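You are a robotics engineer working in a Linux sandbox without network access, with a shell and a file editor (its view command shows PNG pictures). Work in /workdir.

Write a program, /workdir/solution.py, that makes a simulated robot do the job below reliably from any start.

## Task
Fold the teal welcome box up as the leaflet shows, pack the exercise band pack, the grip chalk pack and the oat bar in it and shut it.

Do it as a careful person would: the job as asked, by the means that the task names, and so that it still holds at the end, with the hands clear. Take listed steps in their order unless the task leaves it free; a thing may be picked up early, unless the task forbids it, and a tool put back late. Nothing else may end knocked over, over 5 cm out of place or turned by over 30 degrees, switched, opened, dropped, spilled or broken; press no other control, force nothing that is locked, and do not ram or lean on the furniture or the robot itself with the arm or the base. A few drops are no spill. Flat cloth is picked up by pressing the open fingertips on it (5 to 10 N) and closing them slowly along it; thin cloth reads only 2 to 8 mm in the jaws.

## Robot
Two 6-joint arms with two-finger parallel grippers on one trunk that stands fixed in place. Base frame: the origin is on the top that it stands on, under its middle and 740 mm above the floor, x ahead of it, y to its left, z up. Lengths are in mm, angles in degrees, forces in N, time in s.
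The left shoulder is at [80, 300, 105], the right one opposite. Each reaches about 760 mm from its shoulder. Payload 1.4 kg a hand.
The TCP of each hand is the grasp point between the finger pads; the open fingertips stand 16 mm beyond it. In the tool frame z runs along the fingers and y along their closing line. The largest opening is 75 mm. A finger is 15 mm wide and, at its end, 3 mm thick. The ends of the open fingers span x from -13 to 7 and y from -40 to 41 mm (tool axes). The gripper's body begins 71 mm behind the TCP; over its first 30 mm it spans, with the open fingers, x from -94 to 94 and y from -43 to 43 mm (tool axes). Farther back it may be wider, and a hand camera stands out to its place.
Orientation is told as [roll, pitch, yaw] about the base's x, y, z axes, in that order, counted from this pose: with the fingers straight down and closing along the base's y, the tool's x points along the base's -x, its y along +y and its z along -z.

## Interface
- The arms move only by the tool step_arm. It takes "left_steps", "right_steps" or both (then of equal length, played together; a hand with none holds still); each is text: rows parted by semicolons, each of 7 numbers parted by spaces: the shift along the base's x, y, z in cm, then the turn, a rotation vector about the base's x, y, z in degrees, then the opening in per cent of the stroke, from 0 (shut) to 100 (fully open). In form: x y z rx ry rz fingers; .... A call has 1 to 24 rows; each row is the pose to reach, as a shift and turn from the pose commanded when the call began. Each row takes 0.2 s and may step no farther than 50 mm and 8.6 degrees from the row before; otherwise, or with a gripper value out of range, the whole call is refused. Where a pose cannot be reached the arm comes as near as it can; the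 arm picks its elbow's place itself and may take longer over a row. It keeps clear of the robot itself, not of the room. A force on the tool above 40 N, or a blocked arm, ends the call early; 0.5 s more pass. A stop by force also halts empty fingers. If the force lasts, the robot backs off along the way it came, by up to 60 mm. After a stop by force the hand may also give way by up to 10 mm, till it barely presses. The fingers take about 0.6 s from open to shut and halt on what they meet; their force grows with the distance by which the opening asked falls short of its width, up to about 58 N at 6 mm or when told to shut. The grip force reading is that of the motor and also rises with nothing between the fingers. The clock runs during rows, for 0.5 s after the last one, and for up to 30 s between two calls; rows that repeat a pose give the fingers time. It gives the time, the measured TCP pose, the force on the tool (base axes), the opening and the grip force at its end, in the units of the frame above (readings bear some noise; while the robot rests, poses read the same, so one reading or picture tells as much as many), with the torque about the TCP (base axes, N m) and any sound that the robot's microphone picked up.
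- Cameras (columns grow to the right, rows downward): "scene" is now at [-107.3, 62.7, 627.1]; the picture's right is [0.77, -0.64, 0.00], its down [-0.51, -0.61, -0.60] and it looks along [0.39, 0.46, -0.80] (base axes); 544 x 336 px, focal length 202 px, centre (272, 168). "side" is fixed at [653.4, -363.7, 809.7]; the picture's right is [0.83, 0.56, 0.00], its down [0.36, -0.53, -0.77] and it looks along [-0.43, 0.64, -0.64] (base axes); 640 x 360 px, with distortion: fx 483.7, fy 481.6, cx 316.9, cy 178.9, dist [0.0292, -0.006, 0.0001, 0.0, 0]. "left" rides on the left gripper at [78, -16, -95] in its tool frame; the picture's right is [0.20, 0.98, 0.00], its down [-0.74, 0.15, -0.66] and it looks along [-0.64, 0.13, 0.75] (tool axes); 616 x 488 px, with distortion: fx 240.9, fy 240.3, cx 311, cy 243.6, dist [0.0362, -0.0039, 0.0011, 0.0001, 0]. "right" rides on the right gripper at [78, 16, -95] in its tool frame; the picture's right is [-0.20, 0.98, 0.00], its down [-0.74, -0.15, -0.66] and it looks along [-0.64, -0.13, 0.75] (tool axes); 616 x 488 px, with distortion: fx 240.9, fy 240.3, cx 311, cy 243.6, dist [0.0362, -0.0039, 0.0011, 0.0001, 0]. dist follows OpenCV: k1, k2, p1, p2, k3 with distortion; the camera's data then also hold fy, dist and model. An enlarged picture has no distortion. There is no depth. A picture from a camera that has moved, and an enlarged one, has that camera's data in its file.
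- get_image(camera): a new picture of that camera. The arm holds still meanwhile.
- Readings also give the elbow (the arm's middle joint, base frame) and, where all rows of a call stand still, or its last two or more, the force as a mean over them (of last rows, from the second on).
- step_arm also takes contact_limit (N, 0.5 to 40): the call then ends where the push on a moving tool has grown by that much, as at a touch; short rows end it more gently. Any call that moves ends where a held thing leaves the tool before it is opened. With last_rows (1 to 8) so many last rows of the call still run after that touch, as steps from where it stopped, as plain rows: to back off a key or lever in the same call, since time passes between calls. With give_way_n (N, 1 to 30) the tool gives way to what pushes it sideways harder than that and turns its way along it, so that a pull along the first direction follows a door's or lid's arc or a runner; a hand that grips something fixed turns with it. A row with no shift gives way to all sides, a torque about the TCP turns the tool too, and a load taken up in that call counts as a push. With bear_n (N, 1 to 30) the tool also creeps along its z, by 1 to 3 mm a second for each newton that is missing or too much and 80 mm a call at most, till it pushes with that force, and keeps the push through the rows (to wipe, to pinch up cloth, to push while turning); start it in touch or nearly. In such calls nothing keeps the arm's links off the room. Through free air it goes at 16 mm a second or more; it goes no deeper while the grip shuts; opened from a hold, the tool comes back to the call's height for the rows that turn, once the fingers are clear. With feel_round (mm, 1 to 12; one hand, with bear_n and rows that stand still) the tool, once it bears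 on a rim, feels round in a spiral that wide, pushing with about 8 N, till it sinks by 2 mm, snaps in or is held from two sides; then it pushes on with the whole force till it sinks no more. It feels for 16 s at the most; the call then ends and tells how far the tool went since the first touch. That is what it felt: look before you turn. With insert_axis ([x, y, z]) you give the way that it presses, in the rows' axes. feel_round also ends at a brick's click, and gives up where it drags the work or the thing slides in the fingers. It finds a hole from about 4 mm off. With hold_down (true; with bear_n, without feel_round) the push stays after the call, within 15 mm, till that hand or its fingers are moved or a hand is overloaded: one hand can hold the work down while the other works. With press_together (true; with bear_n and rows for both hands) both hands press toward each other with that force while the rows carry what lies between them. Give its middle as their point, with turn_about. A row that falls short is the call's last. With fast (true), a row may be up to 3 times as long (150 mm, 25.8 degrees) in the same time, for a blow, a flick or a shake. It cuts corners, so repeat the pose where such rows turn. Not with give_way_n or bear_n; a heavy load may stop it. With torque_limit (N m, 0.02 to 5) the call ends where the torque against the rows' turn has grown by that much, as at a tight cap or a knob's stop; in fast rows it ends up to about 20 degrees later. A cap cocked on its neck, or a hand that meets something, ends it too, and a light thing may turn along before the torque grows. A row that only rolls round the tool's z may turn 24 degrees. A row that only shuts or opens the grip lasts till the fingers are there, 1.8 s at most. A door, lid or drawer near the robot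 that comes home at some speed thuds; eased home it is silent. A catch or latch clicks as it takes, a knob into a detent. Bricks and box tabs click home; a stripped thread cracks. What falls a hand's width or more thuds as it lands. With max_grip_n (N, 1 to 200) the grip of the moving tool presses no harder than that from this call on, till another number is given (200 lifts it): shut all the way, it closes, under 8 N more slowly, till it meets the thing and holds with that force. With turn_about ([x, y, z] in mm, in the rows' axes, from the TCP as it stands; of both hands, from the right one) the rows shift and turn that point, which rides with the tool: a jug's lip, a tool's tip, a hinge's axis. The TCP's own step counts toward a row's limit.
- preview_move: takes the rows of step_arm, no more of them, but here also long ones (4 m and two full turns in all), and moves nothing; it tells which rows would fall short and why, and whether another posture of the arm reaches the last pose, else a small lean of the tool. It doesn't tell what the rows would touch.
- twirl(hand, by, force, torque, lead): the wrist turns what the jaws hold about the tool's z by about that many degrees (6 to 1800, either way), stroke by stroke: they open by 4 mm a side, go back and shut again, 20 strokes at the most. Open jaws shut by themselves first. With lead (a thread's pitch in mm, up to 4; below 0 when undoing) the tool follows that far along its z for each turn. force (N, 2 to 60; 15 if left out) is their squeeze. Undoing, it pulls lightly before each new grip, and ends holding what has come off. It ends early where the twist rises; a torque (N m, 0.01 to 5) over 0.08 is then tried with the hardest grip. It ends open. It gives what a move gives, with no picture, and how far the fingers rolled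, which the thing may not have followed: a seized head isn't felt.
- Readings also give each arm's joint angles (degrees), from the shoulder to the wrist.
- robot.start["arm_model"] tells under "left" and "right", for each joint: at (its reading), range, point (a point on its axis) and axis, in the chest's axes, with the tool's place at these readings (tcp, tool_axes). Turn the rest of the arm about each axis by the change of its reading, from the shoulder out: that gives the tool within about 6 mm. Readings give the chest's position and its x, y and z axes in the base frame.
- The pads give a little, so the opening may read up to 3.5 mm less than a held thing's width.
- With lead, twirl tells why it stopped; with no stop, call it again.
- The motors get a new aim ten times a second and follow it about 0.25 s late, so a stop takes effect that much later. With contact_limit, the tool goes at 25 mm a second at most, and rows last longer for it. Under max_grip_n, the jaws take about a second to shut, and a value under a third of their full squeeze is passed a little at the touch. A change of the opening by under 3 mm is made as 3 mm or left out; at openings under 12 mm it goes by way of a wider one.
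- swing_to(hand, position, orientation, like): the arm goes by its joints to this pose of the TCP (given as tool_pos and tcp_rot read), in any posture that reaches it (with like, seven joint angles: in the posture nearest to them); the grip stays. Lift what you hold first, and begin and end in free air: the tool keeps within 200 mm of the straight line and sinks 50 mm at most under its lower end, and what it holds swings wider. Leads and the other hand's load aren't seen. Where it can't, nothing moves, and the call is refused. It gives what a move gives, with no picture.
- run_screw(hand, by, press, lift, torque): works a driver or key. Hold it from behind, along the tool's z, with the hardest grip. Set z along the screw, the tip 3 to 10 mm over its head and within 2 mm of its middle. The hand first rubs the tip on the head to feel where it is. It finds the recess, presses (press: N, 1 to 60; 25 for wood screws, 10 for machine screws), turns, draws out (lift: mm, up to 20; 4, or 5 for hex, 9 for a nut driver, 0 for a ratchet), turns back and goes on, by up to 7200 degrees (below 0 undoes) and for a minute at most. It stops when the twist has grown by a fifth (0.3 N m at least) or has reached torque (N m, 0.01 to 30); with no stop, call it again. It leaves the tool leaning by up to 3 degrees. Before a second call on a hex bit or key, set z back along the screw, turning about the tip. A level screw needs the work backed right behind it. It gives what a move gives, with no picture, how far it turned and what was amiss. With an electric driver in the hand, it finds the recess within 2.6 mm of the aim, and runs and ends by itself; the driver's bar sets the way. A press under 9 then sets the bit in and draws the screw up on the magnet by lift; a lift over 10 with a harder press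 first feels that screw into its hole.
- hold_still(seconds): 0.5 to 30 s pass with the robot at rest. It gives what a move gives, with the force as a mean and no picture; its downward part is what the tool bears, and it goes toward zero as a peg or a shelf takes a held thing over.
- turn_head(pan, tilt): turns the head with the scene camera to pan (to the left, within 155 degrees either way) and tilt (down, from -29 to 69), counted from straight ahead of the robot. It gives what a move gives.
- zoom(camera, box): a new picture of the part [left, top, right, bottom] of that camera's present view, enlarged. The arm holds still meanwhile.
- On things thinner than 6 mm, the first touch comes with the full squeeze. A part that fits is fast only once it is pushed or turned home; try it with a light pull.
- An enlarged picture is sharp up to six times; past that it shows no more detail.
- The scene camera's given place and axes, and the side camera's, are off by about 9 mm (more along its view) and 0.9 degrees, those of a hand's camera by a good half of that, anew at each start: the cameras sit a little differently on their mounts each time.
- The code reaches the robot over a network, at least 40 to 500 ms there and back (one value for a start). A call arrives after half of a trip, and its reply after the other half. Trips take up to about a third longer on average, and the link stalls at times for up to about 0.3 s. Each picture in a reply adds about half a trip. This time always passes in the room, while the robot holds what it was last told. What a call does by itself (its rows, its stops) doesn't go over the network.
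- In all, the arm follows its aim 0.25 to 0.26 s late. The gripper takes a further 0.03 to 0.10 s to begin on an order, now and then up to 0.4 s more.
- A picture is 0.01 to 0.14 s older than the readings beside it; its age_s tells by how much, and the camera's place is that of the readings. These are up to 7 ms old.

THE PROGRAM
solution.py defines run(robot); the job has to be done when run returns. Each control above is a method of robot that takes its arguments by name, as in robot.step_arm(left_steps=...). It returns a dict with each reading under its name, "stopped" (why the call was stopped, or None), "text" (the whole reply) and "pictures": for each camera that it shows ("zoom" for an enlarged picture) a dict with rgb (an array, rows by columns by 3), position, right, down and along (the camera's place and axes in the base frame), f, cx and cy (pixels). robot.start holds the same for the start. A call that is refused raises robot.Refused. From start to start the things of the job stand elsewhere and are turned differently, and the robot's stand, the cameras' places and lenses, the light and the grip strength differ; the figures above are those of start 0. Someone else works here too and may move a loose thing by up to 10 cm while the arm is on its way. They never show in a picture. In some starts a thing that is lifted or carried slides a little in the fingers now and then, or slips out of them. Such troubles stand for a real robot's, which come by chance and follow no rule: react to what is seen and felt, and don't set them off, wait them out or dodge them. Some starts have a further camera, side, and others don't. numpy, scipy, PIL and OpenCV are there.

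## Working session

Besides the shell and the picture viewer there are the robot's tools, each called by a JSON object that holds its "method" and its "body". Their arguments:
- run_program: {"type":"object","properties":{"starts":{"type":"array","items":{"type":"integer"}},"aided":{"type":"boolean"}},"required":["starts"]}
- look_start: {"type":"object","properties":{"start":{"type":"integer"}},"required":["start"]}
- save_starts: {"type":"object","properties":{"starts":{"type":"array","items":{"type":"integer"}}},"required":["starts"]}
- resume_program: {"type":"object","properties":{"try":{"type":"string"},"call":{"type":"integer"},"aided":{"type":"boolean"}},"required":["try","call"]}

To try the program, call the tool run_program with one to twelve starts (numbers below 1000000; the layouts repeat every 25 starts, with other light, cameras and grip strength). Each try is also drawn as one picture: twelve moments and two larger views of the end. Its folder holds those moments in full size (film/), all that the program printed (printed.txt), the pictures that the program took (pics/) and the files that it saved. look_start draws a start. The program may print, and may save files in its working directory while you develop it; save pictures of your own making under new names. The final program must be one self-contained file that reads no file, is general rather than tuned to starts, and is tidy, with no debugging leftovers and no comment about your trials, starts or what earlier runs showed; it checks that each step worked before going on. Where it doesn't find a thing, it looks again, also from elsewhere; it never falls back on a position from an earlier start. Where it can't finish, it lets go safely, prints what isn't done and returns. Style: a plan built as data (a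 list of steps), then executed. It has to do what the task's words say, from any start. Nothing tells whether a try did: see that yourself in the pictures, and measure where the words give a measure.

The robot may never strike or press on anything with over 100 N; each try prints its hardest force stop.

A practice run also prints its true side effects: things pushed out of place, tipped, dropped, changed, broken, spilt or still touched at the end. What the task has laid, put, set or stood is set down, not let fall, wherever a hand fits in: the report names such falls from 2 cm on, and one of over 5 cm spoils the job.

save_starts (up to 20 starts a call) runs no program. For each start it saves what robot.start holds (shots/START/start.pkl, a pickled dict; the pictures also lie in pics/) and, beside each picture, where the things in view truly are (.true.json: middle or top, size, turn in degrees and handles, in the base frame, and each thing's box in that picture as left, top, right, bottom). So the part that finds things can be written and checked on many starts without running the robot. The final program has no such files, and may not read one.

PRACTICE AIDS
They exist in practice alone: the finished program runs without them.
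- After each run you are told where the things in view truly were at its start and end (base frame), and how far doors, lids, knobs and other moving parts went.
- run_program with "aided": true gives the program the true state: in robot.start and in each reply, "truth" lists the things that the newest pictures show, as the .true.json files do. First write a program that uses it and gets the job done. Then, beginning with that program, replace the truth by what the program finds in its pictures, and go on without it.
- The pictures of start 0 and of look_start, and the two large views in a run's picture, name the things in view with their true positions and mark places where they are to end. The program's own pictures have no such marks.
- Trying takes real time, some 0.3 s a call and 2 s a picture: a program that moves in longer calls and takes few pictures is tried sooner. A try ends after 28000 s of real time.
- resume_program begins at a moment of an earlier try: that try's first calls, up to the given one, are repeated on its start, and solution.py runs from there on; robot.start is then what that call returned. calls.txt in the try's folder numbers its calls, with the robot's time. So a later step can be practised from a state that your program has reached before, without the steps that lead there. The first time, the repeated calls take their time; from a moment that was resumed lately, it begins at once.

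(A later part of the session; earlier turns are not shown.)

{"method": "run_program", "body": {"starts": [124,125,126,127,128,129,130,131,132,133,134,135]}}

```text
start 124: the program ran to its end; ended at 1366 s after 587 calls; force stops 0; side effects: none; picture: runs/086_start124/film.png
truly, at the start (base frame, mm): teal welcome box middle [213.0, 224.0, 2.0], turned 107.0 degrees; exercise band pack middle [8.0, 506.0, 17.0], turned 107.0 degrees; teal welcome box inside top [209.0, 223.0, 3.0], turned 107.0 degrees; grip chalk pack middle [96.0, 527.0, 17.0], turned 103.0 degrees; oat bar middle [178.0, 546.0, 16.0], turned 100.0 degrees; teal welcome box front wall middle [292.0, 247.0, 2.0], turned to 0.0 degrees (shut 90.0, open 0.0); teal welcome box right front ear middle [260.0, 351.0, 2.0], turned to -0.0 degrees (shut 90.0, open 0.0); teal welcome box left front ear middle [322.0, 143.0, 2.0], turned to -0.0 degrees (shut 90.0, open 0.0); teal welcome box right outer wall middle [179.0, 336.0, 2.0], turned to -0.0 degrees (shut 90.0, open 0.0); teal welcome box left outer wall middle [246.0, 111.0, 2.0], turned to -0.0 degrees (shut 90.0, open 0.0); teal welcome box right wall top middle [170.0, 367.0, 2.0], turned to 0.0 degrees (shut 90.0, open 0.0); teal welcome box left wall top middle [255.0, 80.0, 2.0], turned to 0.0 degrees (shut 90.0, open 0.0); teal welcome box right inner wall middle [161.0, 398.0, 2.0], turned to 0.0 degrees (shut 90.0, open 0.0); teal welcome box left inner wall middle [264.0, 50.0, 2.0], turned to 0.0 degrees (shut 90.0, open 0.0); teal welcome box back wall middle [133.0, 200.0, 2.0], turned to -0.0 degrees (shut 90.0, open 0.0); teal welcome box right back ear middle [104.0, 305.0, 2.0], turned to 0.0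 degrees (shut 90.0, open 0.0)
truly, at the end (base frame, mm): teal welcome box middle [249.0, -3.0, 2.0], turned -91.0 degrees; exercise band pack middle [251.0, -3.0, 12.0], turned -90.0 degrees; teal welcome box inside top [253.0, -3.0, 3.0], turned -91.0 degrees; grip chalk pack middle [250.0, 6.0, 29.0], turned -91.0 degrees; oat bar middle [251.0, 2.0, 45.0], turned -91.0 degrees; teal welcome box left wall top middle [250.0, 83.0, 60.0], turned to 87.3 degrees (shut 90.0, open 0.0); teal welcome box left outer wall middle [250.0, 86.0, 31.0], turned to 89.5 degrees (shut 90.0, open 0.0); welcome box board middle [101.0, 528.0, 4.0], turned 103.0 degrees; teal welcome box right wall top middle [248.0, -88.0, 60.0], turned to 89.7 degrees (shut 90.0, open 0.0); teal welcome box right outer wall middle [248.0, -91.0, 31.0], turned to 89.5 degrees (shut 90.0, open 0.0); teal welcome box left front ear middle [219.0, 83.0, 29.0], turned to 89.5 degrees (shut 90.0, open 0.0); teal welcome box right front ear middle [217.0, -87.0, 29.0], turned to 89.6 degrees (shut 90.0, open 0.0); teal welcome box left inner wall middle [250.0, 79.0, 31.0], turned to 92.0 degrees (shut 90.0, open 0.0); teal welcome box left back ear middle [279.0, 82.0, 29.0], turned to 89.5 degrees (shut 90.0, open 0.0); teal welcome box right back ear middle [278.0, -88.0, 29.0], turned to 89.7 degrees (shut 90.0, open 0.0); teal welcome box right inner wall middle [248.0, -84.0, 31.0], turned to 89.6 degrees (shut 90.0, open 0.0)
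truly, parts that move: teal welcome box front wall turns from 90 (shut) to 0 (open) degrees: 0 at the start, 0 to 140.7 on the way, 89.2 at the end; teal welcome box right front ear turns from 90 (shut) to 0 (open) degrees: -0 at the start, -9.1 to 155.3 on the way, 89.6 at the end; teal welcome box left front ear turns from 90 (shut) to 0 (open) degrees: -0 at the start, -9.1 to 157.7 on the way, 89.5 at the end; teal welcome box right outer wall turns from 90 (shut) to 0 (open) degrees: -0 at the start, -0 to 90.5 on the way, 89.5 at the end; teal welcome box left outer wall turns from 90 (shut) to 0 (open) degrees: -0 at the start, -0.6 to 90.6 on the way, 89.5 at the end; teal welcome box right wall top turns from 90 (shut) to 0 (open) degrees: 0 at the start, 0 to 98.4 on the way, 89.7 at the end; teal welcome box left wall top turns from 90 (shut) to 0 (open) degrees: 0 at the start, 0 to 91.2 on the way, 87.3 at the end; teal welcome box right inner wall turns from 90 (shut) to 0 (open) degrees: 0 at the start, 0 to 106.1 on the way, 89.6 at the end
Could not shut the lid: the tuck does not go down behind the front wall.
The box is folded, packed and shut.

start 125: the program ran to its end; ended at 1267 s after 572 calls; force stops 0; side effects: none; picture: runs/086_start125/film.png
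truly, at the start (base frame, mm): teal welcome box middle [217.0, 220.0, 2.0], turned 87.0 degrees; exercise band pack middle [54.0, 572.0, 17.0], turned 91.0 degrees; teal welcome box inside top [213.0, 220.0, 3.0], turned 87.0 degrees; grip chalk pack middle [143.0, 567.0, 17.0], turned 87.0 degrees; oat bar middle [228.0, 563.0, 16.0], turned 84.0 degrees; teal welcome box right front ear middle [304.0, 323.0, 2.0], turned to -0.0 degrees (shut 90.0, open 0.0); teal welcome box front wall middle [299.0, 215.0, 2.0], turned to 0.0 degrees (shut 90.0, open 0.0); teal welcome box right outer wall middle [223.0, 337.0, 2.0], turned to -0.0 degrees (shut 90.0, open 0.0); teal welcome box right wall top middle [225.0, 369.0, 2.0], turned to 0.0 degrees (shut 90.0, open 0.0); teal welcome box right inner wall middle [227.0, 401.0, 2.0], turned to 0.0 degrees (shut 90.0, open 0.0); teal welcome box left front ear middle [292.0, 106.0, 2.0], turned to -0.0 degrees (shut 90.0, open 0.0); teal welcome box right back ear middle [141.0, 333.0, 2.0], turned to 0.0 degrees (shut 90.0, open 0.0); teal welcome box left outer wall middle [210.0, 102.0, 2.0], turned to -0.0 degrees (shut 90.0, open 0.0); teal welcome box back wall middle [133.0, 225.0, 2.0], turned to -0.0 degrees (shut 90.0, open 0.0); teal welcome box left wall top middle [208.0, 70.0, 2.0], turned to 0.0 degrees (shut 90.0, open 0.0); teal welcome box left inner wall middle [206.0, 38.0, 2.0], turned to 0.0 degrees (shut 90.0, open 0.0)
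truly, at the end (base frame, mm): teal welcome box middle [246.0, 4.0, 2.0], turned -89.0 degrees; exercise band pack middle [248.0, 9.0, 12.0], turned -88.0 degrees; teal welcome box inside top [250.0, 4.0, 3.0], turned -89.0 degrees; grip chalk pack middle [248.0, 9.0, 29.0], turned -89.0 degrees; oat bar middle [249.0, 8.0, 45.0], turned -89.0 degrees; teal welcome box left wall top middle [245.0, 89.0, 60.0], turned to 88.4 degrees (shut 90.0, open 0.0); teal welcome box left outer wall middle [245.0, 92.0, 31.0], turned to 89.5 degrees (shut 90.0, open 0.0); teal welcome box left front ear middle [214.0, 88.0, 29.0], turned to 89.5 degrees (shut 90.0, open 0.0); teal welcome box left back ear middle [275.0, 89.0, 29.0], turned to 89.5 degrees (shut 90.0, open 0.0); teal welcome box left inner wall middle [245.0, 85.0, 31.0], turned to 90.9 degrees (shut 90.0, open 0.0); teal welcome box right wall top middle [248.0, -82.0, 60.0], turned to 88.3 degrees (shut 90.0, open 0.0); teal welcome box right outer wall middle [248.0, -85.0, 31.0], turned to 89.5 degrees (shut 90.0, open 0.0); welcome box board middle [148.0, 567.0, 4.0], turned 87.0 degrees; teal welcome box right front ear middle [217.0, -82.0, 29.0], turned to 89.5 degrees (shut 90.0, open 0.0); teal welcome box left lid wing middle [246.0, 76.0, 37.0], turned to 103.2 degrees (shut 90.0, open 0.0); teal welcome box right back ear middle [277.0, -81.0, 29.0], turned to 89.5 degrees (shut 90.0, open 0.0)
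truly, parts that move: teal welcome box right front ear turns from 90 (shut) to 0 (open) degrees: -0 at the start, -9.6 to 156.7 on the way, 89.5 at the end; teal welcome box front wall turns from 90 (shut) to 0 (open) degrees: 0 at the start, 0 to 140.9 on the way, 89.2 at the end; teal welcome box right outer wall turns from 90 (shut) to 0 (open) degrees: -0 at the start, -0 to 90.5 on the way, 89.5 at the end; teal welcome box right wall top turns from 90 (shut) to 0 (open) degrees: 0 at the start, 0 to 98.2 on the way, 88.3 at the end; teal welcome box right inner wall turns from 90 (shut) to 0 (open) degrees: 0 at the start, 0 to 107.9 on the way, 91 at the end; teal welcome box left front ear turns from 90 (shut) to 0 (open) degrees: -0 at the start, -9.6 to 155.7 on the way, 89.5 at the end; teal welcome box right back ear turns from 90 (shut) to 0 (open) degrees: 0 at the start, 0 to 158.5 on the way, 89.5 at the end; teal welcome box left outer wall turns from 90 (shut) to 0 (open) degrees: -0 at the start, -0.6 to 90.5 on the way, 89.5 at the end
The box is folded, packed and shut.

start 126: the program ran to its end; ended at 1519 s after 562 calls; force stops 0; side effects: none; picture: runs/086_start126/film.png
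truly, at the start (base frame, mm): teal welcome box middle [198.0, 163.0, 2.0], turned 104.0 degrees; exercise band pack middle [50.0, 468.0, 17.0], turned 94.0 degrees; teal welcome box inside top [194.0, 162.0, 3.0], turned 104.0 degrees; grip chalk pack middle [140.0, 469.0, 17.0], turned 91.0 degrees; oat bar middle [225.0, 469.0, 16.0], turned 87.0 degrees; teal welcome box right front ear middle [252.0, 288.0, 2.0], turned to -0.0 degrees (shut 90.0, open 0.0); teal welcome box front wall middle [279.0, 183.0, 2.0], turned to 0.0 degrees (shut 90.0, open 0.0); teal welcome box right outer wall middle [170.0, 277.0, 2.0], turned to -0.0 degrees (shut 90.0, open 0.0); teal welcome box left front ear middle [304.0, 77.0, 2.0], turned to -0.0 degrees (shut 90.0, open 0.0); teal welcome box right wall top middle [162.0, 308.0, 2.0], turned to 0.0 degrees (shut 90.0, open 0.0); teal welcome box right inner wall middle [155.0, 339.0, 2.0], turned to 0.0 degrees (shut 90.0, open 0.0); teal welcome box left outer wall middle [227.0, 49.0, 2.0], turned to -0.0 degrees (shut 90.0, open 0.0); welcome box board middle [145.0, 469.0, 4.0], turned 90.0 degrees; teal welcome box right back ear middle [93.0, 249.0, 2.0], turned to 0.0 degrees (shut 90.0, open 0.0); teal welcome box back wall middle [118.0, 143.0, 2.0], turned to -0.0 degrees (shut 90.0, open 0.0); teal welcome box left wall top middle [234.0, 17.0, 2.0], turned to 0.0 degrees (shut 90.0, open 0.0)
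truly, at the end (base frame, mm): teal welcome box middle [252.0, -5.0, 2.0], turned -89.0 degrees; exercise band pack middle [252.0, 1.0, 12.0], turned -88.0 degrees; teal welcome box inside top [256.0, -5.0, 3.0], turned -89.0 degrees; grip chalk pack middle [253.0, 0.0, 29.0], turned -89.0 degrees; oat bar middle [253.0, 0.0, 45.0], turned -89.0 degrees; welcome box board middle [145.0, 469.0, 4.0], turned 90.0 degrees; teal welcome box right wall top middle [254.0, -90.0, 60.0], turned to 90.1 degrees (shut 90.0, open 0.0); teal welcome box right outer wall middle [254.0, -94.0, 31.0], turned to 89.5 degrees (shut 90.0, open 0.0); teal welcome box right front ear middle [224.0, -91.0, 29.0], turned to 89.5 degrees (shut 90.0, open 0.0); teal welcome box right inner wall middle [254.0, -86.0, 31.0], turned to 89.2 degrees (shut 90.0, open 0.0); teal welcome box left wall top middle [250.0, 80.0, 60.0], turned to 87.9 degrees (shut 90.0, open 0.0); teal welcome box right back ear middle [284.0, -89.0, 29.0], turned to 89.6 degrees (shut 90.0, open 0.0); teal welcome box left outer wall middle [250.0, 83.0, 31.0], turned to 89.5 degrees (shut 90.0, open 0.0); teal welcome box left front ear middle [220.0, 79.0, 29.0], turned to 89.5 degrees (shut 90.0, open 0.0); teal welcome box right lid wing middle [255.0, -78.0, 36.0], turned to 101.0 degrees (shut 90.0, open 0.0); teal welcome box left back ear middle [280.0, 81.0, 29.0], turned to 89.5 degrees (shut 90.0, open 0.0)
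truly, parts that move: teal welcome box right front ear turns from 90 (shut) to 0 (open) degrees: -0 at the start, -9.2 to 160.2 on the way, 89.5 at the end; teal welcome box front wall turns from 90 (shut) to 0 (open) degrees: 0 at the start, 0 to 140.8 on the way, 89.3 at the end; teal welcome box right outer wall turns from 90 (shut) to 0 (open) degrees: -0 at the start, -0 to 90.6 on the way, 89.5 at the end; teal welcome box left front ear turns from 90 (shut) to 0 (open) degrees: -0 at the start, -9.2 to 155.8 on the way, 89.5 at the end; teal welcome box right wall top turns from 90 (shut) to 0 (open) degrees: 0 at the start, 0 to 98.6 on the way, 90.1 at the end; teal welcome box right inner wall turns from 90 (shut) to 0 (open) degrees: 0 at the start, 0 to 107.6 on the way, 89.2 at the end; teal welcome box left outer wall turns from 90 (shut) to 0 (open) degrees: -0 at the start, -0.9 to 90.5 on the way, 89.5 at the end; teal welcome box right back ear turns from 90 (shut) to 0 (open) degrees: 0 at the start, 0 to 160.4 on the way, 89.6 at the end
The box is folded, packed and shut.

start 127: the program ran to its end; ended at 1456 s after 570 calls; force stops 0; side effects: none; picture: runs/086_start127/film.png
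truly, at the start (base frame, mm): teal welcome box middle [234.0, 227.0, 2.0], turned 75.0 degrees; exercise band pack middle [53.0, 546.0, 17.0], turned 121.0 degrees; teal welcome box inside top [230.0, 228.0, 3.0], turned 75.0 degrees; grip chalk pack middle [133.0, 587.0, 17.0], turned 117.0 degrees; oat bar middle [209.0, 626.0, 16.0], turned 114.0 degrees; teal welcome box right front ear middle [341.0, 310.0, 2.0], turned to -0.0 degrees (shut 90.0, open 0.0); teal welcome box front wall middle [314.0, 205.0, 2.0], turned to 0.0 degrees (shut 90.0, open 0.0); teal welcome box right outer wall middle [265.0, 340.0, 2.0], turned to -0.0 degrees (shut 90.0, open 0.0); teal welcome box right wall top middle [274.0, 372.0, 2.0], turned to 0.0 degrees (shut 90.0, open 0.0); teal welcome box right inner wall middle [282.0, 402.0, 2.0], turned to 0.0 degrees (shut 90.0, open 0.0); teal welcome box right back ear middle [184.0, 353.0, 2.0], turned to 0.0 degrees (shut 90.0, open 0.0); teal welcome box left front ear middle [284.0, 101.0, 2.0], turned to -0.0 degrees (shut 90.0, open 0.0); teal welcome box back wall middle [154.0, 249.0, 2.0], turned to -0.0 degrees (shut 90.0, open 0.0); teal welcome box left outer wall middle [203.0, 114.0, 2.0], turned to -0.0 degrees (shut 90.0, open 0.0); teal welcome box left wall top middle [194.0, 82.0, 2.0], turned to 0.0 degrees (shut 90.0, open 0.0); teal welcome box right lid wing middle [101.0, 365.0, 2.0], turned to 0.0 degrees (shut 90.0, open 0.0)
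truly, at the end (base frame, mm): teal welcome box middle [247.0, -3.0, 2.0], turned -88.0 degrees; exercise band pack middle [247.0, 7.0, 12.0], turned -88.0 degrees; teal welcome box inside top [251.0, -3.0, 3.0], turned -88.0 degrees; grip chalk pack middle [248.0, 4.0, 29.0], turned -88.0 degrees; oat bar middle [250.0, -1.0, 45.0], turned -88.0 degrees; teal welcome box right wall top middle [250.0, -88.0, 60.0], turned to 89.2 degrees (shut 90.0, open 0.0); teal welcome box right outer wall middle [250.0, -91.0, 31.0], turned to 89.5 degrees (shut 90.0, open 0.0); teal welcome box right front ear middle [220.0, -89.0, 29.0], turned to 89.5 degrees (shut 90.0, open 0.0); teal welcome box left wall top middle [244.0, 82.0, 60.0], turned to 88.3 degrees (shut 90.0, open 0.0); teal welcome box left outer wall middle [244.0, 86.0, 31.0], turned to 89.5 degrees (shut 90.0, open 0.0); teal welcome box right inner wall middle [250.0, -84.0, 31.0], turned to 90.0 degrees (shut 90.0, open 0.0); teal welcome box right back ear middle [280.0, -87.0, 29.0], turned to 89.6 degrees (shut 90.0, open 0.0); teal welcome box left back ear middle [274.0, 83.0, 29.0], turned to 89.5 degrees (shut 90.0, open 0.0); teal welcome box left front ear middle [213.0, 81.0, 29.0], turned to 89.5 degrees (shut 90.0, open 0.0); teal welcome box left inner wall middle [244.0, 79.0, 31.0], turned to 91.0 degrees (shut 90.0, open 0.0); teal welcome box right lid wing middle [251.0, -75.0, 36.0], turned to 101.3 degrees (shut 90.0, open 0.0)
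truly, parts that move: teal welcome box right front ear turns from 90 (shut) to 0 (open) degrees: -0 at the start, -8.5 to 156.5 on the way, 89.5 at the end; teal welcome box front wall turns from 90 (shut) to 0 (open) degrees: 0 at the start, 0 to 140.5 on the way, 89.4 at the end; teal welcome box right outer wall turns from 90 (shut) to 0 (open) degrees: -0 at the start, -0 to 90.6 on the way, 89.5 at the end; teal welcome box right wall top turns from 90 (shut) to 0 (open) degrees: 0 at the start, 0 to 99 on the way, 89.2 at the end; teal welcome box right inner wall turns from 90 (shut) to 0 (open) degrees: 0 at the start, 0 to 108.3 on the way, 90 at the end; teal welcome box right back ear turns from 90 (shut) to 0 (open) degrees: 0 at the start, 0 to 159.3 on the way, 89.6 at the end; teal welcome box left front ear turns from 90 (shut) to 0 (open) degrees: -0 at the start, -8.5 to 154.1 on the way, 89.5 at the end; teal welcome box back wall turns from 90 (shut) to 0 (open) degrees: -0 at the start, -0.1 to 132.3 on the way, 91 at the end
The box is folded, packed and shut.

start 128: the program ran to its end; ended at 1425 s after 560 calls; force stops 0; side effects: none; picture: runs/086_start128/film.png
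truly, at the start (base frame, mm): teal welcome box middle [229.0, 235.0, 2.0], turned 101.0 degrees; exercise band pack middle [30.0, 503.0, 17.0], turned 116.0 degrees; teal welcome box inside top [225.0, 234.0, 3.0], turned 101.0 degrees; grip chalk pack middle [113.0, 537.0, 17.0], turned 112.0 degrees; oat bar middle [192.0, 569.0, 16.0], turned 109.0 degrees; teal welcome box front wall middle [310.0, 251.0, 2.0], turned to 0.0 degrees (shut 90.0, open 0.0); teal welcome box right front ear middle [288.0, 358.0, 2.0], turned to -0.0 degrees (shut 90.0, open 0.0); teal welcome box left front ear middle [330.0, 144.0, 2.0], turned to -0.0 degrees (shut 90.0, open 0.0); teal welcome box right outer wall middle [206.0, 351.0, 2.0], turned to -0.0 degrees (shut 90.0, open 0.0); teal welcome box right wall top middle [200.0, 382.0, 2.0], turned to 0.0 degrees (shut 90.0, open 0.0); teal welcome box left outer wall middle [252.0, 120.0, 2.0], turned to -0.0 degrees (shut 90.0, open 0.0); teal welcome box right inner wall middle [194.0, 413.0, 2.0], turned to 0.0 degrees (shut 90.0, open 0.0); teal welcome box left wall top middle [258.0, 88.0, 2.0], turned to 0.0 degrees (shut 90.0, open 0.0); teal welcome box back wall middle [148.0, 219.0, 2.0], turned to -0.0 degrees (shut 90.0, open 0.0); teal welcome box left inner wall middle [264.0, 57.0, 2.0], turned to 0.0 degrees (shut 90.0, open 0.0); teal welcome box right back ear middle [128.0, 326.0, 2.0], turned to 0.0 degrees (shut 90.0, open 0.0)
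truly, at the end (base frame, mm): teal welcome box middle [253.0, 1.0, 2.0], turned -88.0 degrees; exercise band pack middle [251.0, 5.0, 12.0], turned -88.0 degrees; teal welcome box inside top [257.0, 1.0, 3.0], turned -88.0 degrees; grip chalk pack middle [254.0, 8.0, 29.0], turned -88.0 degrees; oat bar middle [254.0, 4.0, 45.0], turned -88.0 degrees; welcome box board middle [118.0, 539.0, 4.0], turned 112.0 degrees; teal welcome box right wall top middle [256.0, -84.0, 60.0], turned to 89.9 degrees (shut 90.0, open 0.0); teal welcome box right outer wall middle [256.0, -88.0, 31.0], turned to 89.5 degrees (shut 90.0, open 0.0); teal welcome box left wall top middle [250.0, 86.0, 60.0], turned to 87.9 degrees (shut 90.0, open 0.0); teal welcome box right front ear middle [225.0, -85.0, 29.0], turned to 89.5 degrees (shut 90.0, open 0.0); teal welcome box left outer wall middle [250.0, 89.0, 31.0], turned to 89.5 degrees (shut 90.0, open 0.0); teal welcome box left front ear middle [219.0, 85.0, 29.0], turned to 89.5 degrees (shut 90.0, open 0.0); teal welcome box right inner wall middle [255.0, -80.0, 31.0], turned to 89.4 degrees (shut 90.0, open 0.0); teal welcome box left inner wall middle [250.0, 82.0, 31.0], turned to 91.4 degrees (shut 90.0, open 0.0); teal welcome box left back ear middle [279.0, 87.0, 29.0], turned to 89.5 degrees (shut 90.0, open 0.0); teal welcome box right back ear middle [285.0, -83.0, 29.0], turned to 89.5 degrees (shut 90.0, open 0.0)
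truly, parts that move: teal welcome box front wall turns from 90 (shut) to 0 (open) degrees: 0 at the start, 0 to 140.4 on the way, 89.3 at the end; teal welcome box right front ear turns from 90 (shut) to 0 (open) degrees: -0 at the start, -8.2 to 156.8 on the way, 89.5 at the end; teal welcome box left front ear turns from 90 (shut) to 0 (open) degrees: -0 at the start, -8.2 to 156.6 on the way, 89.5 at the end; teal welcome box right outer wall turns from 90 (shut) to 0 (open) degrees: -0 at the start, -0 to 90.5 on the way, 89.5 at the end; teal welcome box right wall top turns from 90 (shut) to 0 (open) degrees: 0 at the start, 0 to 99.1 on the way, 89.9 at the end; teal welcome box left outer wall turns from 90 (shut) to 0 (open) degrees: -0 at the start, -0.6 to 90.7 on the way, 89.5 at the end; teal welcome box right inner wall turns from 90 (shut) to 0 (open) degrees: 0 at the start, 0 to 108.2 on the way, 89.4 at the end; teal welcome box left wall top turns from 90 (shut) to 0 (open) degrees: 0 at the start, 0 to 93 on the way, 87.9 at the end
The box is folded, packed and shut.

start 129: the program ran to its end; ended at 1243 s after 545 calls; force stops 0; side effects: none; picture: runs/086_start129/film.png
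truly, at the start (base frame, mm): teal welcome box middle [201.0, 206.0, 2.0], turned 94.0 degrees; exercise band pack middle [58.0, 532.0, 17.0], turned 112.0 degrees; teal welcome box inside top [197.0, 206.0, 3.0], turned 94.0 degrees; grip chalk pack middle [143.0, 560.0, 17.0], turned 108.0 degrees; oat bar middle [224.0, 586.0, 16.0], turned 105.0 degrees; teal welcome box right front ear middle [275.0, 320.0, 2.0], turned to -0.0 degrees (shut 90.0, open 0.0); teal welcome box front wall middle [283.0, 212.0, 2.0], turned to 0.0 degrees (shut 90.0, open 0.0); teal welcome box right outer wall middle [193.0, 323.0, 2.0], turned to -0.0 degrees (shut 90.0, open 0.0); teal welcome box right wall top middle [191.0, 356.0, 2.0], turned to 0.0 degrees (shut 90.0, open 0.0); teal welcome box left front ear middle [289.0, 103.0, 2.0], turned to -0.0 degrees (shut 90.0, open 0.0); teal welcome box right inner wall middle [189.0, 387.0, 2.0], turned to 0.0 degrees (shut 90.0, open 0.0); teal welcome box left outer wall middle [209.0, 89.0, 2.0], turned to -0.0 degrees (shut 90.0, open 0.0); teal welcome box right back ear middle [112.0, 309.0, 2.0], turned to 0.0 degrees (shut 90.0, open 0.0); teal welcome box back wall middle [118.0, 201.0, 2.0], turned to -0.0 degrees (shut 90.0, open 0.0); teal welcome box left wall top middle [211.0, 57.0, 2.0], turned to 0.0 degrees (shut 90.0, open 0.0); teal welcome box left inner wall middle [213.0, 25.0, 2.0], turned to 0.0 degrees (shut 90.0, open 0.0)
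truly, at the end (base frame, mm): teal welcome box middle [249.0, 4.0, 2.0], turned -89.0 degrees; exercise band pack middle [250.0, 13.0, 12.0], turned -90.0 degrees; teal welcome box inside top [253.0, 4.0, 3.0], turned -89.0 degrees; grip chalk pack middle [251.0, 10.0, 29.0], turned -89.0 degrees; oat bar middle [251.0, 13.0, 45.0], turned -90.0 degrees; teal welcome box left wall top middle [248.0, 89.0, 60.0], turned to 87.9 degrees (shut 90.0, open 0.0); teal welcome box left outer wall middle [248.0, 93.0, 31.0], turned to 89.5 degrees (shut 90.0, open 0.0); welcome box board middle [148.0, 562.0, 4.0], turned 108.0 degrees; teal welcome box left front ear middle [217.0, 89.0, 29.0], turned to 89.5 degrees (shut 90.0, open 0.0); teal welcome box right wall top middle [250.0, -81.0, 60.0], turned to 88.3 degrees (shut 90.0, open 0.0); teal welcome box right outer wall middle [250.0, -84.0, 31.0], turned to 89.5 degrees (shut 90.0, open 0.0); teal welcome box left inner wall middle [248.0, 85.0, 31.0], turned to 91.4 degrees (shut 90.0, open 0.0); teal welcome box left back ear middle [278.0, 90.0, 29.0], turned to 89.5 degrees (shut 90.0, open 0.0); teal welcome box right front ear middle [220.0, -81.0, 29.0], turned to 89.8 degrees (shut 90.0, open 0.0); teal welcome box right inner wall middle [250.0, -77.0, 31.0], turned to 91.0 degrees (shut 90.0, open 0.0); teal welcome box right back ear middle [280.0, -81.0, 29.0], turned to 89.9 degrees (shut 90.0, open 0.0)
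truly, parts that move: teal welcome box right front ear turns from 90 (shut) to 0 (open) degrees: -0 at the start, -8.1 to 156.6 on the way, 89.8 at the end; teal welcome box front wall turns from 90 (shut) to 0 (open) degrees: 0 at the start, 0 to 140.4 on the way, 89.4 at the end; teal welcome box right outer wall turns from 90 (shut) to 0 (open) degrees: -0 at the start, -0 to 90.5 on the way, 89.5 at the end; teal welcome box right wall top turns from 90 (shut) to 0 (open) degrees: 0 at the start, 0 to 98.6 on the way, 88.3 at the end; teal welcome box left front ear turns from 90 (shut) to 0 (open) degrees: -0 at the start, -8.1 to 155.8 on the way, 89.5 at the end; teal welcome box right inner wall turns from 90 (shut) to 0 (open) degrees: 0 at the start, 0 to 108.3 on the way, 91 at the end; teal welcome box left outer wall turns from 90 (shut) to 0 (open) degrees: -0 at the start, -0.6 to 90.6 on the way, 89.5 at the end; teal welcome box right back ear turns from 90 (shut) to 0 (open) degrees: 0 at the start, 0 to 158.2 on the way, 89.9 at the end
The box is folded, packed and shut.

start 130: the program ran to its end; ended at 1270 s after 554 calls; force stops 0; side effects: none; picture: runs/086_start130/film.png
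truly, at the start (base frame, mm): teal welcome box middle [226.0, 240.0, 2.0], turned 105.0 degrees; exercise band pack middle [10.0, 559.0, 17.0], turned 103.0 degrees; teal welcome box inside top [222.0, 239.0, 3.0], turned 105.0 degrees; grip chalk pack middle [99.0, 573.0, 17.0], turned 99.0 degrees; oat bar middle [183.0, 587.0, 16.0], turned 96.0 degrees; teal welcome box front wall middle [305.0, 262.0, 2.0], turned to 0.0 degrees (shut 90.0, open 0.0); teal welcome box right front ear middle [275.0, 366.0, 2.0], turned to -0.0 degrees (shut 90.0, open 0.0); teal welcome box left front ear middle [333.0, 157.0, 2.0], turned to -0.0 degrees (shut 90.0, open 0.0); teal welcome box right outer wall middle [194.0, 353.0, 2.0], turned to -0.0 degrees (shut 90.0, open 0.0); teal welcome box left outer wall middle [257.0, 126.0, 2.0], turned to -0.0 degrees (shut 90.0, open 0.0); teal welcome box right wall top middle [186.0, 384.0, 2.0], turned to 0.0 degrees (shut 90.0, open 0.0); teal welcome box left wall top middle [265.0, 95.0, 2.0], turned to 0.0 degrees (shut 90.0, open 0.0); teal welcome box right inner wall middle [177.0, 415.0, 2.0], turned to 0.0 degrees (shut 90.0, open 0.0); teal welcome box left inner wall middle [274.0, 65.0, 2.0], turned to 0.0 degrees (shut 90.0, open 0.0); teal welcome box back wall middle [145.0, 218.0, 2.0], turned to -0.0 degrees (shut 90.0, open 0.0); teal welcome box right back ear middle [118.0, 323.0, 2.0], turned to 0.0 degrees (shut 90.0, open 0.0)
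truly, at the end (base frame, mm): teal welcome box middle [250.0, 0.0, 2.0], turned -90.0 degrees; exercise band pack middle [251.0, 6.0, 12.0], turned -90.0 degrees; teal welcome box inside top [254.0, 0.0, 3.0], turned -90.0 degrees; grip chalk pack middle [251.0, 10.0, 29.0], turned -90.0 degrees; oat bar middle [251.0, 4.0, 45.0], turned -90.0 degrees; teal welcome box left wall top middle [250.0, 85.0, 60.0], turned to 86.9 degrees (shut 90.0, open 0.0); teal welcome box right wall top middle [250.0, -85.0, 60.0], turned to 88.1 degrees (shut 90.0, open 0.0); teal welcome box left outer wall middle [250.0, 89.0, 31.0], turned to 89.5 degrees (shut 90.0, open 0.0); teal welcome box right outer wall middle [250.0, -89.0, 31.0], turned to 89.5 degrees (shut 90.0, open 0.0); teal welcome box left front ear middle [219.0, 85.0, 29.0], turned to 89.5 degrees (shut 90.0, open 0.0); teal welcome box right front ear middle [220.0, -85.0, 29.0], turned to 89.9 degrees (shut 90.0, open 0.0); teal welcome box left inner wall middle [250.0, 81.0, 31.0], turned to 92.3 degrees (shut 90.0, open 0.0); teal welcome box left back ear middle [280.0, 85.0, 29.0], turned to 89.5 degrees (shut 90.0, open 0.0); teal welcome box right inner wall middle [250.0, -81.0, 31.0], turned to 91.2 degrees (shut 90.0, open 0.0); teal welcome box right back ear middle [280.0, -85.0, 29.0], turned to 89.9 degrees (shut 90.0, open 0.0); teal welcome box left lid wing middle [251.0, 72.0, 37.0], turned to 103.2 degrees (shut 90.0, open 0.0)
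truly, parts that move: teal welcome box front wall turns from 90 (shut) to 0 (open) degrees: 0 at the start, 0 to 140.6 on the way, 89.2 at the end; teal welcome box right front ear turns from 90 (shut) to 0 (open) degrees: -0 at the start, -8.7 to 158.5 on the way, 89.9 at the end; teal welcome box left front ear turns from 90 (shut) to 0 (open) degrees: -0 at the start, -8.7 to 156.5 on the way, 89.5 at the end; teal welcome box right outer wall turns from 90 (shut) to 0 (open) degrees: -0 at the start, -0 to 90.6 on the way, 89.5 at the end; teal welcome box left outer wall turns from 90 (shut) to 0 (open) degrees: -0 at the start, -0.5 to 90.6 on the way, 89.5 at the end; teal welcome box right wall top turns from 90 (shut) to 0 (open) degrees: 0 at the start, 0 to 98.5 on the way, 88.1 at the end; teal welcome box left wall top turns from 90 (shut) to 0 (open) degrees: 0 at the start, -0.1 to 93 on the way, 86.9 at the end; teal welcome box right inner wall turns from 90 (shut) to 0 (open) degrees: 0 at the start, 0 to 108.6 on the way, 91.2 at the end
The box is folded, packed and shut.

start 131: the program ran to its end; ended at 1238 s after 551 calls; force stops 0; side effects: none; picture: runs/086_start131/film.png
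truly, at the start (base frame, mm): teal welcome box middle [237.0, 194.0, 2.0], turned 80.0 degrees; exercise band pack middle [33.0, 522.0, 17.0], turned 105.0 degrees; teal welcome box inside top [233.0, 195.0, 3.0], turned 80.0 degrees; grip chalk pack middle [121.0, 539.0, 17.0], turned 101.0 degrees; oat bar middle [205.0, 555.0, 16.0], turned 98.0 degrees; teal welcome box right front ear middle [336.0, 287.0, 2.0], turned to -0.0 degrees (shut 90.0, open 0.0); teal welcome box front wall middle [319.0, 180.0, 2.0], turned to -0.0 degrees (shut 90.0, open 0.0); teal welcome box right outer wall middle [257.0, 310.0, 2.0], turned to -0.0 degrees (shut 90.0, open 0.0); teal welcome box right wall top middle [263.0, 342.0, 2.0], turned to 0.0 degrees (shut 90.0, open 0.0); teal welcome box right inner wall middle [268.0, 373.0, 2.0], turned to 0.0 degrees (shut 90.0, open 0.0); teal welcome box right back ear middle [176.0, 315.0, 2.0], turned to 0.0 degrees (shut 90.0, open 0.0); teal welcome box left front ear middle [299.0, 73.0, 2.0], turned to -0.0 degrees (shut 90.0, open 0.0); teal welcome box back wall middle [155.0, 209.0, 2.0], turned to -0.0 degrees (shut 90.0, open 0.0); teal welcome box left outer wall middle [217.0, 79.0, 2.0], turned to -0.0 degrees (shut 90.0, open 0.0); teal welcome box right lid wing middle [92.0, 320.0, 2.0], turned to 0.0 degrees (shut 90.0, open 0.0); teal welcome box left wall top middle [212.0, 47.0, 2.0], turned to 0.0 degrees (shut 90.0, open 0.0)
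truly, at the end (base frame, mm): teal welcome box middle [249.0, -3.0, 2.0], turned -90.0 degrees; exercise band pack middle [251.0, -6.0, 12.0], turned -89.0 degrees; teal welcome box inside top [253.0, -3.0, 3.0], turned -90.0 degrees; grip chalk pack middle [251.0, -4.0, 29.0], turned -89.0 degrees; oat bar middle [252.0, -2.0, 45.0], turned -90.0 degrees; welcome box board middle [126.0, 540.0, 4.0], turned 101.0 degrees; teal welcome box right wall top middle [250.0, -88.0, 60.0], turned to 89.5 degrees (shut 90.0, open 0.0); teal welcome box left wall top middle [249.0, 82.0, 60.0], turned to 87.4 degrees (shut 90.0, open 0.0); teal welcome box right outer wall middle [250.0, -92.0, 31.0], turned to 89.5 degrees (shut 90.0, open 0.0); teal welcome box left outer wall middle [249.0, 85.0, 31.0], turned to 89.5 degrees (shut 90.0, open 0.0); teal welcome box right front ear middle [219.0, -88.0, 29.0], turned to 89.7 degrees (shut 90.0, open 0.0); teal welcome box left front ear middle [218.0, 82.0, 29.0], turned to 89.5 degrees (shut 90.0, open 0.0); teal welcome box right inner wall middle [250.0, -84.0, 31.0], turned to 89.8 degrees (shut 90.0, open 0.0); teal welcome box left back ear middle [278.0, 82.0, 29.0], turned to 89.5 degrees (shut 90.0, open 0.0); teal welcome box right back ear middle [280.0, -88.0, 29.0], turned to 89.7 degrees (shut 90.0, open 0.0); teal welcome box left inner wall middle [249.0, 78.0, 31.0], turned to 91.9 degrees (shut 90.0, open 0.0)
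truly, parts that move: teal welcome box right front ear turns from 90 (shut) to 0 (open) degrees: -0 at the start, -6.9 to 157.2 on the way, 89.7 at the end; teal welcome box front wall turns from 90 (shut) to 0 (open) degrees: -0 at the start, -0 to 139.8 on the way, 89.4 at the end; teal welcome box right outer wall turns from 90 (shut) to 0 (open) degrees: -0 at the start, -0 to 90.5 on the way, 89.5 at the end; teal welcome box right wall top turns from 90 (shut) to 0 (open) degrees: 0 at the start, 0 to 98.2 on the way, 89.5 at the end; teal welcome box right inner wall turns from 90 (shut) to 0 (open) degrees: 0 at the start, 0 to 106.1 on the way, 89.8 at the end; teal welcome box right back ear turns from 90 (shut) to 0 (open) degrees: 0 at the start, 0 to 158.8 on the way, 89.7 at the end; teal welcome box left front ear turns from 90 (shut) to 0 (open) degrees: -0 at the start, -6.9 to 156.8 on the way, 89.5 at the end; teal welcome box back wall turns from 90 (shut) to 0 (open) degrees: -0 at the start, -0.1 to 132.5 on the way, 91 at the end
The box is folded, packed and shut.

start 132: the program ran to its end; ended at 1348 s after 555 calls; force stops 0; side effects: none; picture: runs/086_start132/film.png
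truly, at the start (base frame, mm): teal welcome box middle [203.0, 163.0, 2.0], turned 90.0 degrees; exercise band pack middle [30.0, 480.0, 17.0], turned 93.0 degrees; teal welcome box inside top [199.0, 163.0, 3.0], turned 90.0 degrees; grip chalk pack middle [120.0, 479.0, 17.0], turned 89.0 degrees; oat bar middle [205.0, 478.0, 16.0], turned 86.0 degrees; teal welcome box right front ear middle [285.0, 271.0, 2.0], turned to -0.0 degrees (shut 90.0, open 0.0); teal welcome box front wall middle [286.0, 163.0, 2.0], turned to 0.0 degrees (shut 90.0, open 0.0); teal welcome box right outer wall middle [203.0, 280.0, 2.0], turned to -0.0 degrees (shut 90.0, open 0.0); teal welcome box right wall top middle [203.0, 313.0, 2.0], turned to 0.0 degrees (shut 90.0, open 0.0); teal welcome box right inner wall middle [204.0, 345.0, 2.0], turned to 0.0 degrees (shut 90.0, open 0.0); teal welcome box left front ear middle [285.0, 54.0, 2.0], turned to -0.0 degrees (shut 90.0, open 0.0); teal welcome box right back ear middle [122.0, 272.0, 2.0], turned to 0.0 degrees (shut 90.0, open 0.0); teal welcome box back wall middle [120.0, 163.0, 2.0], turned to -0.0 degrees (shut 90.0, open 0.0); teal welcome box left outer wall middle [203.0, 45.0, 2.0], turned to -0.0 degrees (shut 90.0, open 0.0); welcome box board middle [125.0, 479.0, 4.0], turned 89.0 degrees; teal welcome box left inner wall middle [203.0, -19.0, 2.0], turned to 0.0 degrees (shut 90.0, open 0.0)
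truly, at the end (base frame, mm): teal welcome box middle [247.0, -3.0, 2.0], turned -90.0 degrees; exercise band pack middle [247.0, 2.0, 12.0], turned -90.0 degrees; teal welcome box inside top [251.0, -3.0, 3.0], turned -90.0 degrees; grip chalk pack middle [248.0, 4.0, 29.0], turned -91.0 degrees; oat bar middle [249.0, 0.0, 45.0], turned -90.0 degrees; welcome box board middle [125.0, 479.0, 4.0], turned 89.0 degrees; teal welcome box right wall top middle [247.0, -88.0, 60.0], turned to 88.8 degrees (shut 90.0, open 0.0); teal welcome box right outer wall middle [247.0, -91.0, 31.0], turned to 89.5 degrees (shut 90.0, open 0.0); teal welcome box right front ear middle [216.0, -88.0, 29.0], turned to 89.8 degrees (shut 90.0, open 0.0); teal welcome box left wall top middle [248.0, 82.0, 60.0], turned to 88.7 degrees (shut 90.0, open 0.0); teal welcome box left outer wall middle [248.0, 86.0, 31.0], turned to 89.5 degrees (shut 90.0, open 0.0); teal welcome box right inner wall middle [247.0, -84.0, 31.0], turned to 90.5 degrees (shut 90.0, open 0.0); teal welcome box right back ear middle [277.0, -88.0, 29.0], turned to 89.7 degrees (shut 90.0, open 0.0); teal welcome box left front ear middle [217.0, 82.0, 29.0], turned to 89.5 degrees (shut 90.0, open 0.0); teal welcome box right lid wing middle [248.0, -76.0, 36.0], turned to 99.3 degrees (shut 90.0, open 0.0); teal welcome box left inner wall middle [248.0, 78.0, 31.0], turned to 90.6 degrees (shut 90.0, open 0.0)
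truly, parts that move: teal welcome box right front ear turns from 90 (shut) to 0 (open) degrees: -0 at the start, -7.7 to 157.6 on the way, 89.8 at the end; teal welcome box front wall turns from 90 (shut) to 0 (open) degrees: 0 at the start, 0 to 140.2 on the way, 89.2 at the end; teal welcome box right outer wall turns from 90 (shut) to 0 (open) degrees: -0 at the start, -0 to 90.6 on the way, 89.5 at the end; teal welcome box right wall top turns from 90 (shut) to 0 (open) degrees: 0 at the start, 0 to 98.1 on the way, 88.8 at the end; teal welcome box right inner wall turns from 90 (shut) to 0 (open) degrees: 0 at the start, 0 to 108 on the way, 90.5 at the end; teal welcome box left front ear turns from 90 (shut) to 0 (open) degrees: -0 at the start, -7.7 to 154.7 on the way, 89.5 at the end; teal welcome box right back ear turns from 90 (shut) to 0 (open) degrees: 0 at the start, 0 to 159.5 on the way, 89.7 at the end; teal welcome box back wall turns from 90 (shut) to 0 (open) degrees: -0 at the start, -0.2 to 133.9 on the way, 91.2 at the end
The box is folded, packed and shut.

start 133: the program ran to its end; ended at 1526 s after 607 calls; force stops 0; side effects: none; picture: runs/086_start133/film.png
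truly, at the start (base frame, mm): teal welcome box middle [196.0, 227.0, 2.0], turned 74.0 degrees; exercise band pack middle [52.0, 501.0, 17.0], turned 110.0 degrees; teal welcome box inside top [192.0, 228.0, 3.0], turned 74.0 degrees; grip chalk pack middle [138.0, 526.0, 17.0], turned 106.0 degrees; oat bar middle [220.0, 549.0, 16.0], turned 103.0 degrees; teal welcome box right front ear middle [305.0, 308.0, 2.0], turned to -0.0 degrees (shut 90.0, open 0.0); teal welcome box front wall middle [275.0, 203.0, 2.0], turned to 0.0 degrees (shut 90.0, open 0.0); teal welcome box right outer wall middle [229.0, 339.0, 2.0], turned to -0.0 degrees (shut 90.0, open 0.0); teal welcome box right wall top middle [238.0, 370.0, 2.0], turned to 0.0 degrees (shut 90.0, open 0.0); teal welcome box right inner wall middle [247.0, 401.0, 2.0], turned to 0.0 degrees (shut 90.0, open 0.0); teal welcome box left front ear middle [243.0, 99.0, 2.0], turned to -0.0 degrees (shut 90.0, open 0.0); teal welcome box right back ear middle [148.0, 354.0, 2.0], turned to 0.0 degrees (shut 90.0, open 0.0); teal welcome box back wall middle [116.0, 250.0, 2.0], turned to -0.0 degrees (shut 90.0, open 0.0); teal welcome box left outer wall middle [162.0, 114.0, 2.0], turned to -0.0 degrees (shut 90.0, open 0.0); teal welcome box left wall top middle [153.0, 83.0, 2.0], turned to 0.0 degrees (shut 90.0, open 0.0); teal welcome box right lid wing middle [65.0, 368.0, 2.0], turned to 0.0 degrees (shut 90.0, open 0.0)
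truly, at the end (base frame, mm): teal welcome box middle [249.0, -4.0, 2.0], turned -90.0 degrees; exercise band pack middle [249.0, 0.0, 12.0], turned -90.0 degrees; teal welcome box inside top [253.0, -4.0, 3.0], turned -90.0 degrees; grip chalk pack middle [251.0, -3.0, 29.0], turned -91.0 degrees; oat bar middle [251.0, 0.0, 45.0], turned -90.0 degrees; welcome box board middle [143.0, 528.0, 4.0], turned 106.0 degrees; teal welcome box right wall top middle [249.0, -89.0, 60.0], turned to 88.9 degrees (shut 90.0, open 0.0); teal welcome box right outer wall middle [249.0, -92.0, 31.0], turned to 89.5 degrees (shut 90.0, open 0.0); teal welcome box right front ear middle [219.0, -89.0, 29.0], turned to 89.6 degrees (shut 90.0, open 0.0); teal welcome box left wall top middle [249.0, 81.0, 60.0], turned to 87.8 degrees (shut 90.0, open 0.0); teal welcome box left outer wall middle [249.0, 85.0, 31.0], turned to 89.5 degrees (shut 90.0, open 0.0); teal welcome box right inner wall middle [249.0, -85.0, 31.0], turned to 90.4 degrees (shut 90.0, open 0.0); teal welcome box right back ear middle [279.0, -89.0, 29.0], turned to 89.8 degrees (shut 90.0, open 0.0); teal welcome box left front ear middle [219.0, 81.0, 29.0], turned to 89.5 degrees (shut 90.0, open 0.0); teal welcome box left back ear middle [279.0, 81.0, 29.0], turned to 89.5 degrees (shut 90.0, open 0.0); teal welcome box left inner wall middle [249.0, 77.0, 31.0], turned to 91.5 degrees (shut 90.0, open 0.0)
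truly, parts that move: teal welcome box right front ear turns from 90 (shut) to 0 (open) degrees: -0 at the start, -8.7 to 155.4 on the way, 89.6 at the end; teal welcome box front wall turns from 90 (shut) to 0 (open) degrees: 0 at the start, 0 to 140.6 on the way, 89.4 at the end; teal welcome box right outer wall turns from 90 (shut) to 0 (open) degrees: -0 at the start, -0 to 90.5 on the way, 89.5 at the end; teal welcome box right wall top turns from 90 (shut) to 0 (open) degrees: 0 at the start, 0 to 98.2 on the way, 88.9 at the end; teal welcome box right inner wall turns from 90 (shut) to 0 (open) degrees: 0 at the start, 0 to 105.4 on the way, 90.4 at the end; teal welcome box left front ear turns from 90 (shut) to 0 (open) degrees: -0 at the start, -8.7 to 156.3 on the way, 89.5 at the end; teal welcome box right back ear turns from 90 (shut) to 0 (open) degrees: 0 at the start, 0 to 160.5 on the way, 89.8 at the end; teal welcome box back wall turns from 90 (shut) to 0 (open) degrees: -0 at the start, -0.1 to 133.4 on the way, 91 at the end
Could not pack the oat bar: the oat bar does not get to the box.
The box is folded, packed and shut.

start 134: the program ran to its end; ended at 1347 s after 611 calls; force stops 0; side effects: none; picture: runs/086_start134/film.png
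truly, at the start (base frame, mm): teal welcome box middle [243.0, 197.0, 2.0], turned 80.0 degrees; exercise band pack middle [21.0, 606.0, 17.0], turned 76.0 degrees; teal welcome box inside top [239.0, 198.0, 3.0], turned 80.0 degrees; grip chalk pack middle [106.0, 578.0, 17.0], turned 72.0 degrees; oat bar middle [187.0, 552.0, 16.0], turned 69.0 degrees; teal welcome box right front ear middle [342.0, 290.0, 2.0], turned to -0.0 degrees (shut 90.0, open 0.0); teal welcome box front wall middle [324.0, 183.0, 2.0], turned to -0.0 degrees (shut 90.0, open 0.0); teal welcome box right outer wall middle [263.0, 313.0, 2.0], turned to -0.0 degrees (shut 90.0, open 0.0); teal welcome box right wall top middle [269.0, 345.0, 2.0], turned to 0.0 degrees (shut 90.0, open 0.0); teal welcome box right inner wall middle [275.0, 376.0, 2.0], turned to 0.0 degrees (shut 90.0, open 0.0); teal welcome box right back ear middle [181.0, 318.0, 2.0], turned to 0.0 degrees (shut 90.0, open 0.0); teal welcome box left front ear middle [304.0, 76.0, 2.0], turned to -0.0 degrees (shut 90.0, open 0.0); teal welcome box back wall middle [161.0, 212.0, 2.0], turned to -0.0 degrees (shut 90.0, open 0.0); teal welcome box left outer wall middle [222.0, 82.0, 2.0], turned to -0.0 degrees (shut 90.0, open 0.0); teal welcome box right lid wing middle [98.0, 323.0, 2.0], turned to 0.0 degrees (shut 90.0, open 0.0); teal welcome box left wall top middle [217.0, 50.0, 2.0], turned to 0.0 degrees (shut 90.0, open 0.0)
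truly, at the end (base frame, mm): teal welcome box middle [258.0, -8.0, 2.0], turned -93.0 degrees; exercise band pack middle [256.0, 2.0, 12.0], turned -94.0 degrees; teal welcome box inside top [262.0, -9.0, 3.0], turned -93.0 degrees; grip chalk pack middle [258.0, -2.0, 29.0], turned -94.0 degrees; oat bar middle [257.0, -5.0, 45.0], turned -94.0 degrees; teal welcome box right wall top middle [253.0, -93.0, 60.0], turned to 88.7 degrees (shut 90.0, open 0.0); teal welcome box right outer wall middle [252.0, -97.0, 31.0], turned to 89.5 degrees (shut 90.0, open 0.0); teal welcome box right front ear middle [222.0, -92.0, 29.0], turned to 89.5 degrees (shut 90.0, open 0.0); teal welcome box right back ear middle [282.0, -95.0, 29.0], turned to 89.5 degrees (shut 90.0, open 0.0); teal welcome box right inner wall middle [253.0, -90.0, 31.0], turned to 90.5 degrees (shut 90.0, open 0.0); teal welcome box right lid wing middle [254.0, -81.0, 36.0], turned to 100.8 degrees (shut 90.0, open 0.0); teal welcome box left wall top middle [263.0, 77.0, 60.0], turned to 87.6 degrees (shut 90.0, open 0.0); teal welcome box left outer wall middle [263.0, 80.0, 31.0], turned to 89.5 degrees (shut 90.0, open 0.0); teal welcome box left front ear middle [232.0, 78.0, 29.0], turned to 89.5 degrees (shut 90.0, open 0.0); teal welcome box left inner wall middle [262.0, 73.0, 31.0], turned to 91.7 degrees (shut 90.0, open 0.0); teal welcome box left back ear middle [292.0, 75.0, 29.0], turned to 89.5 degrees (shut 90.0, open 0.0)
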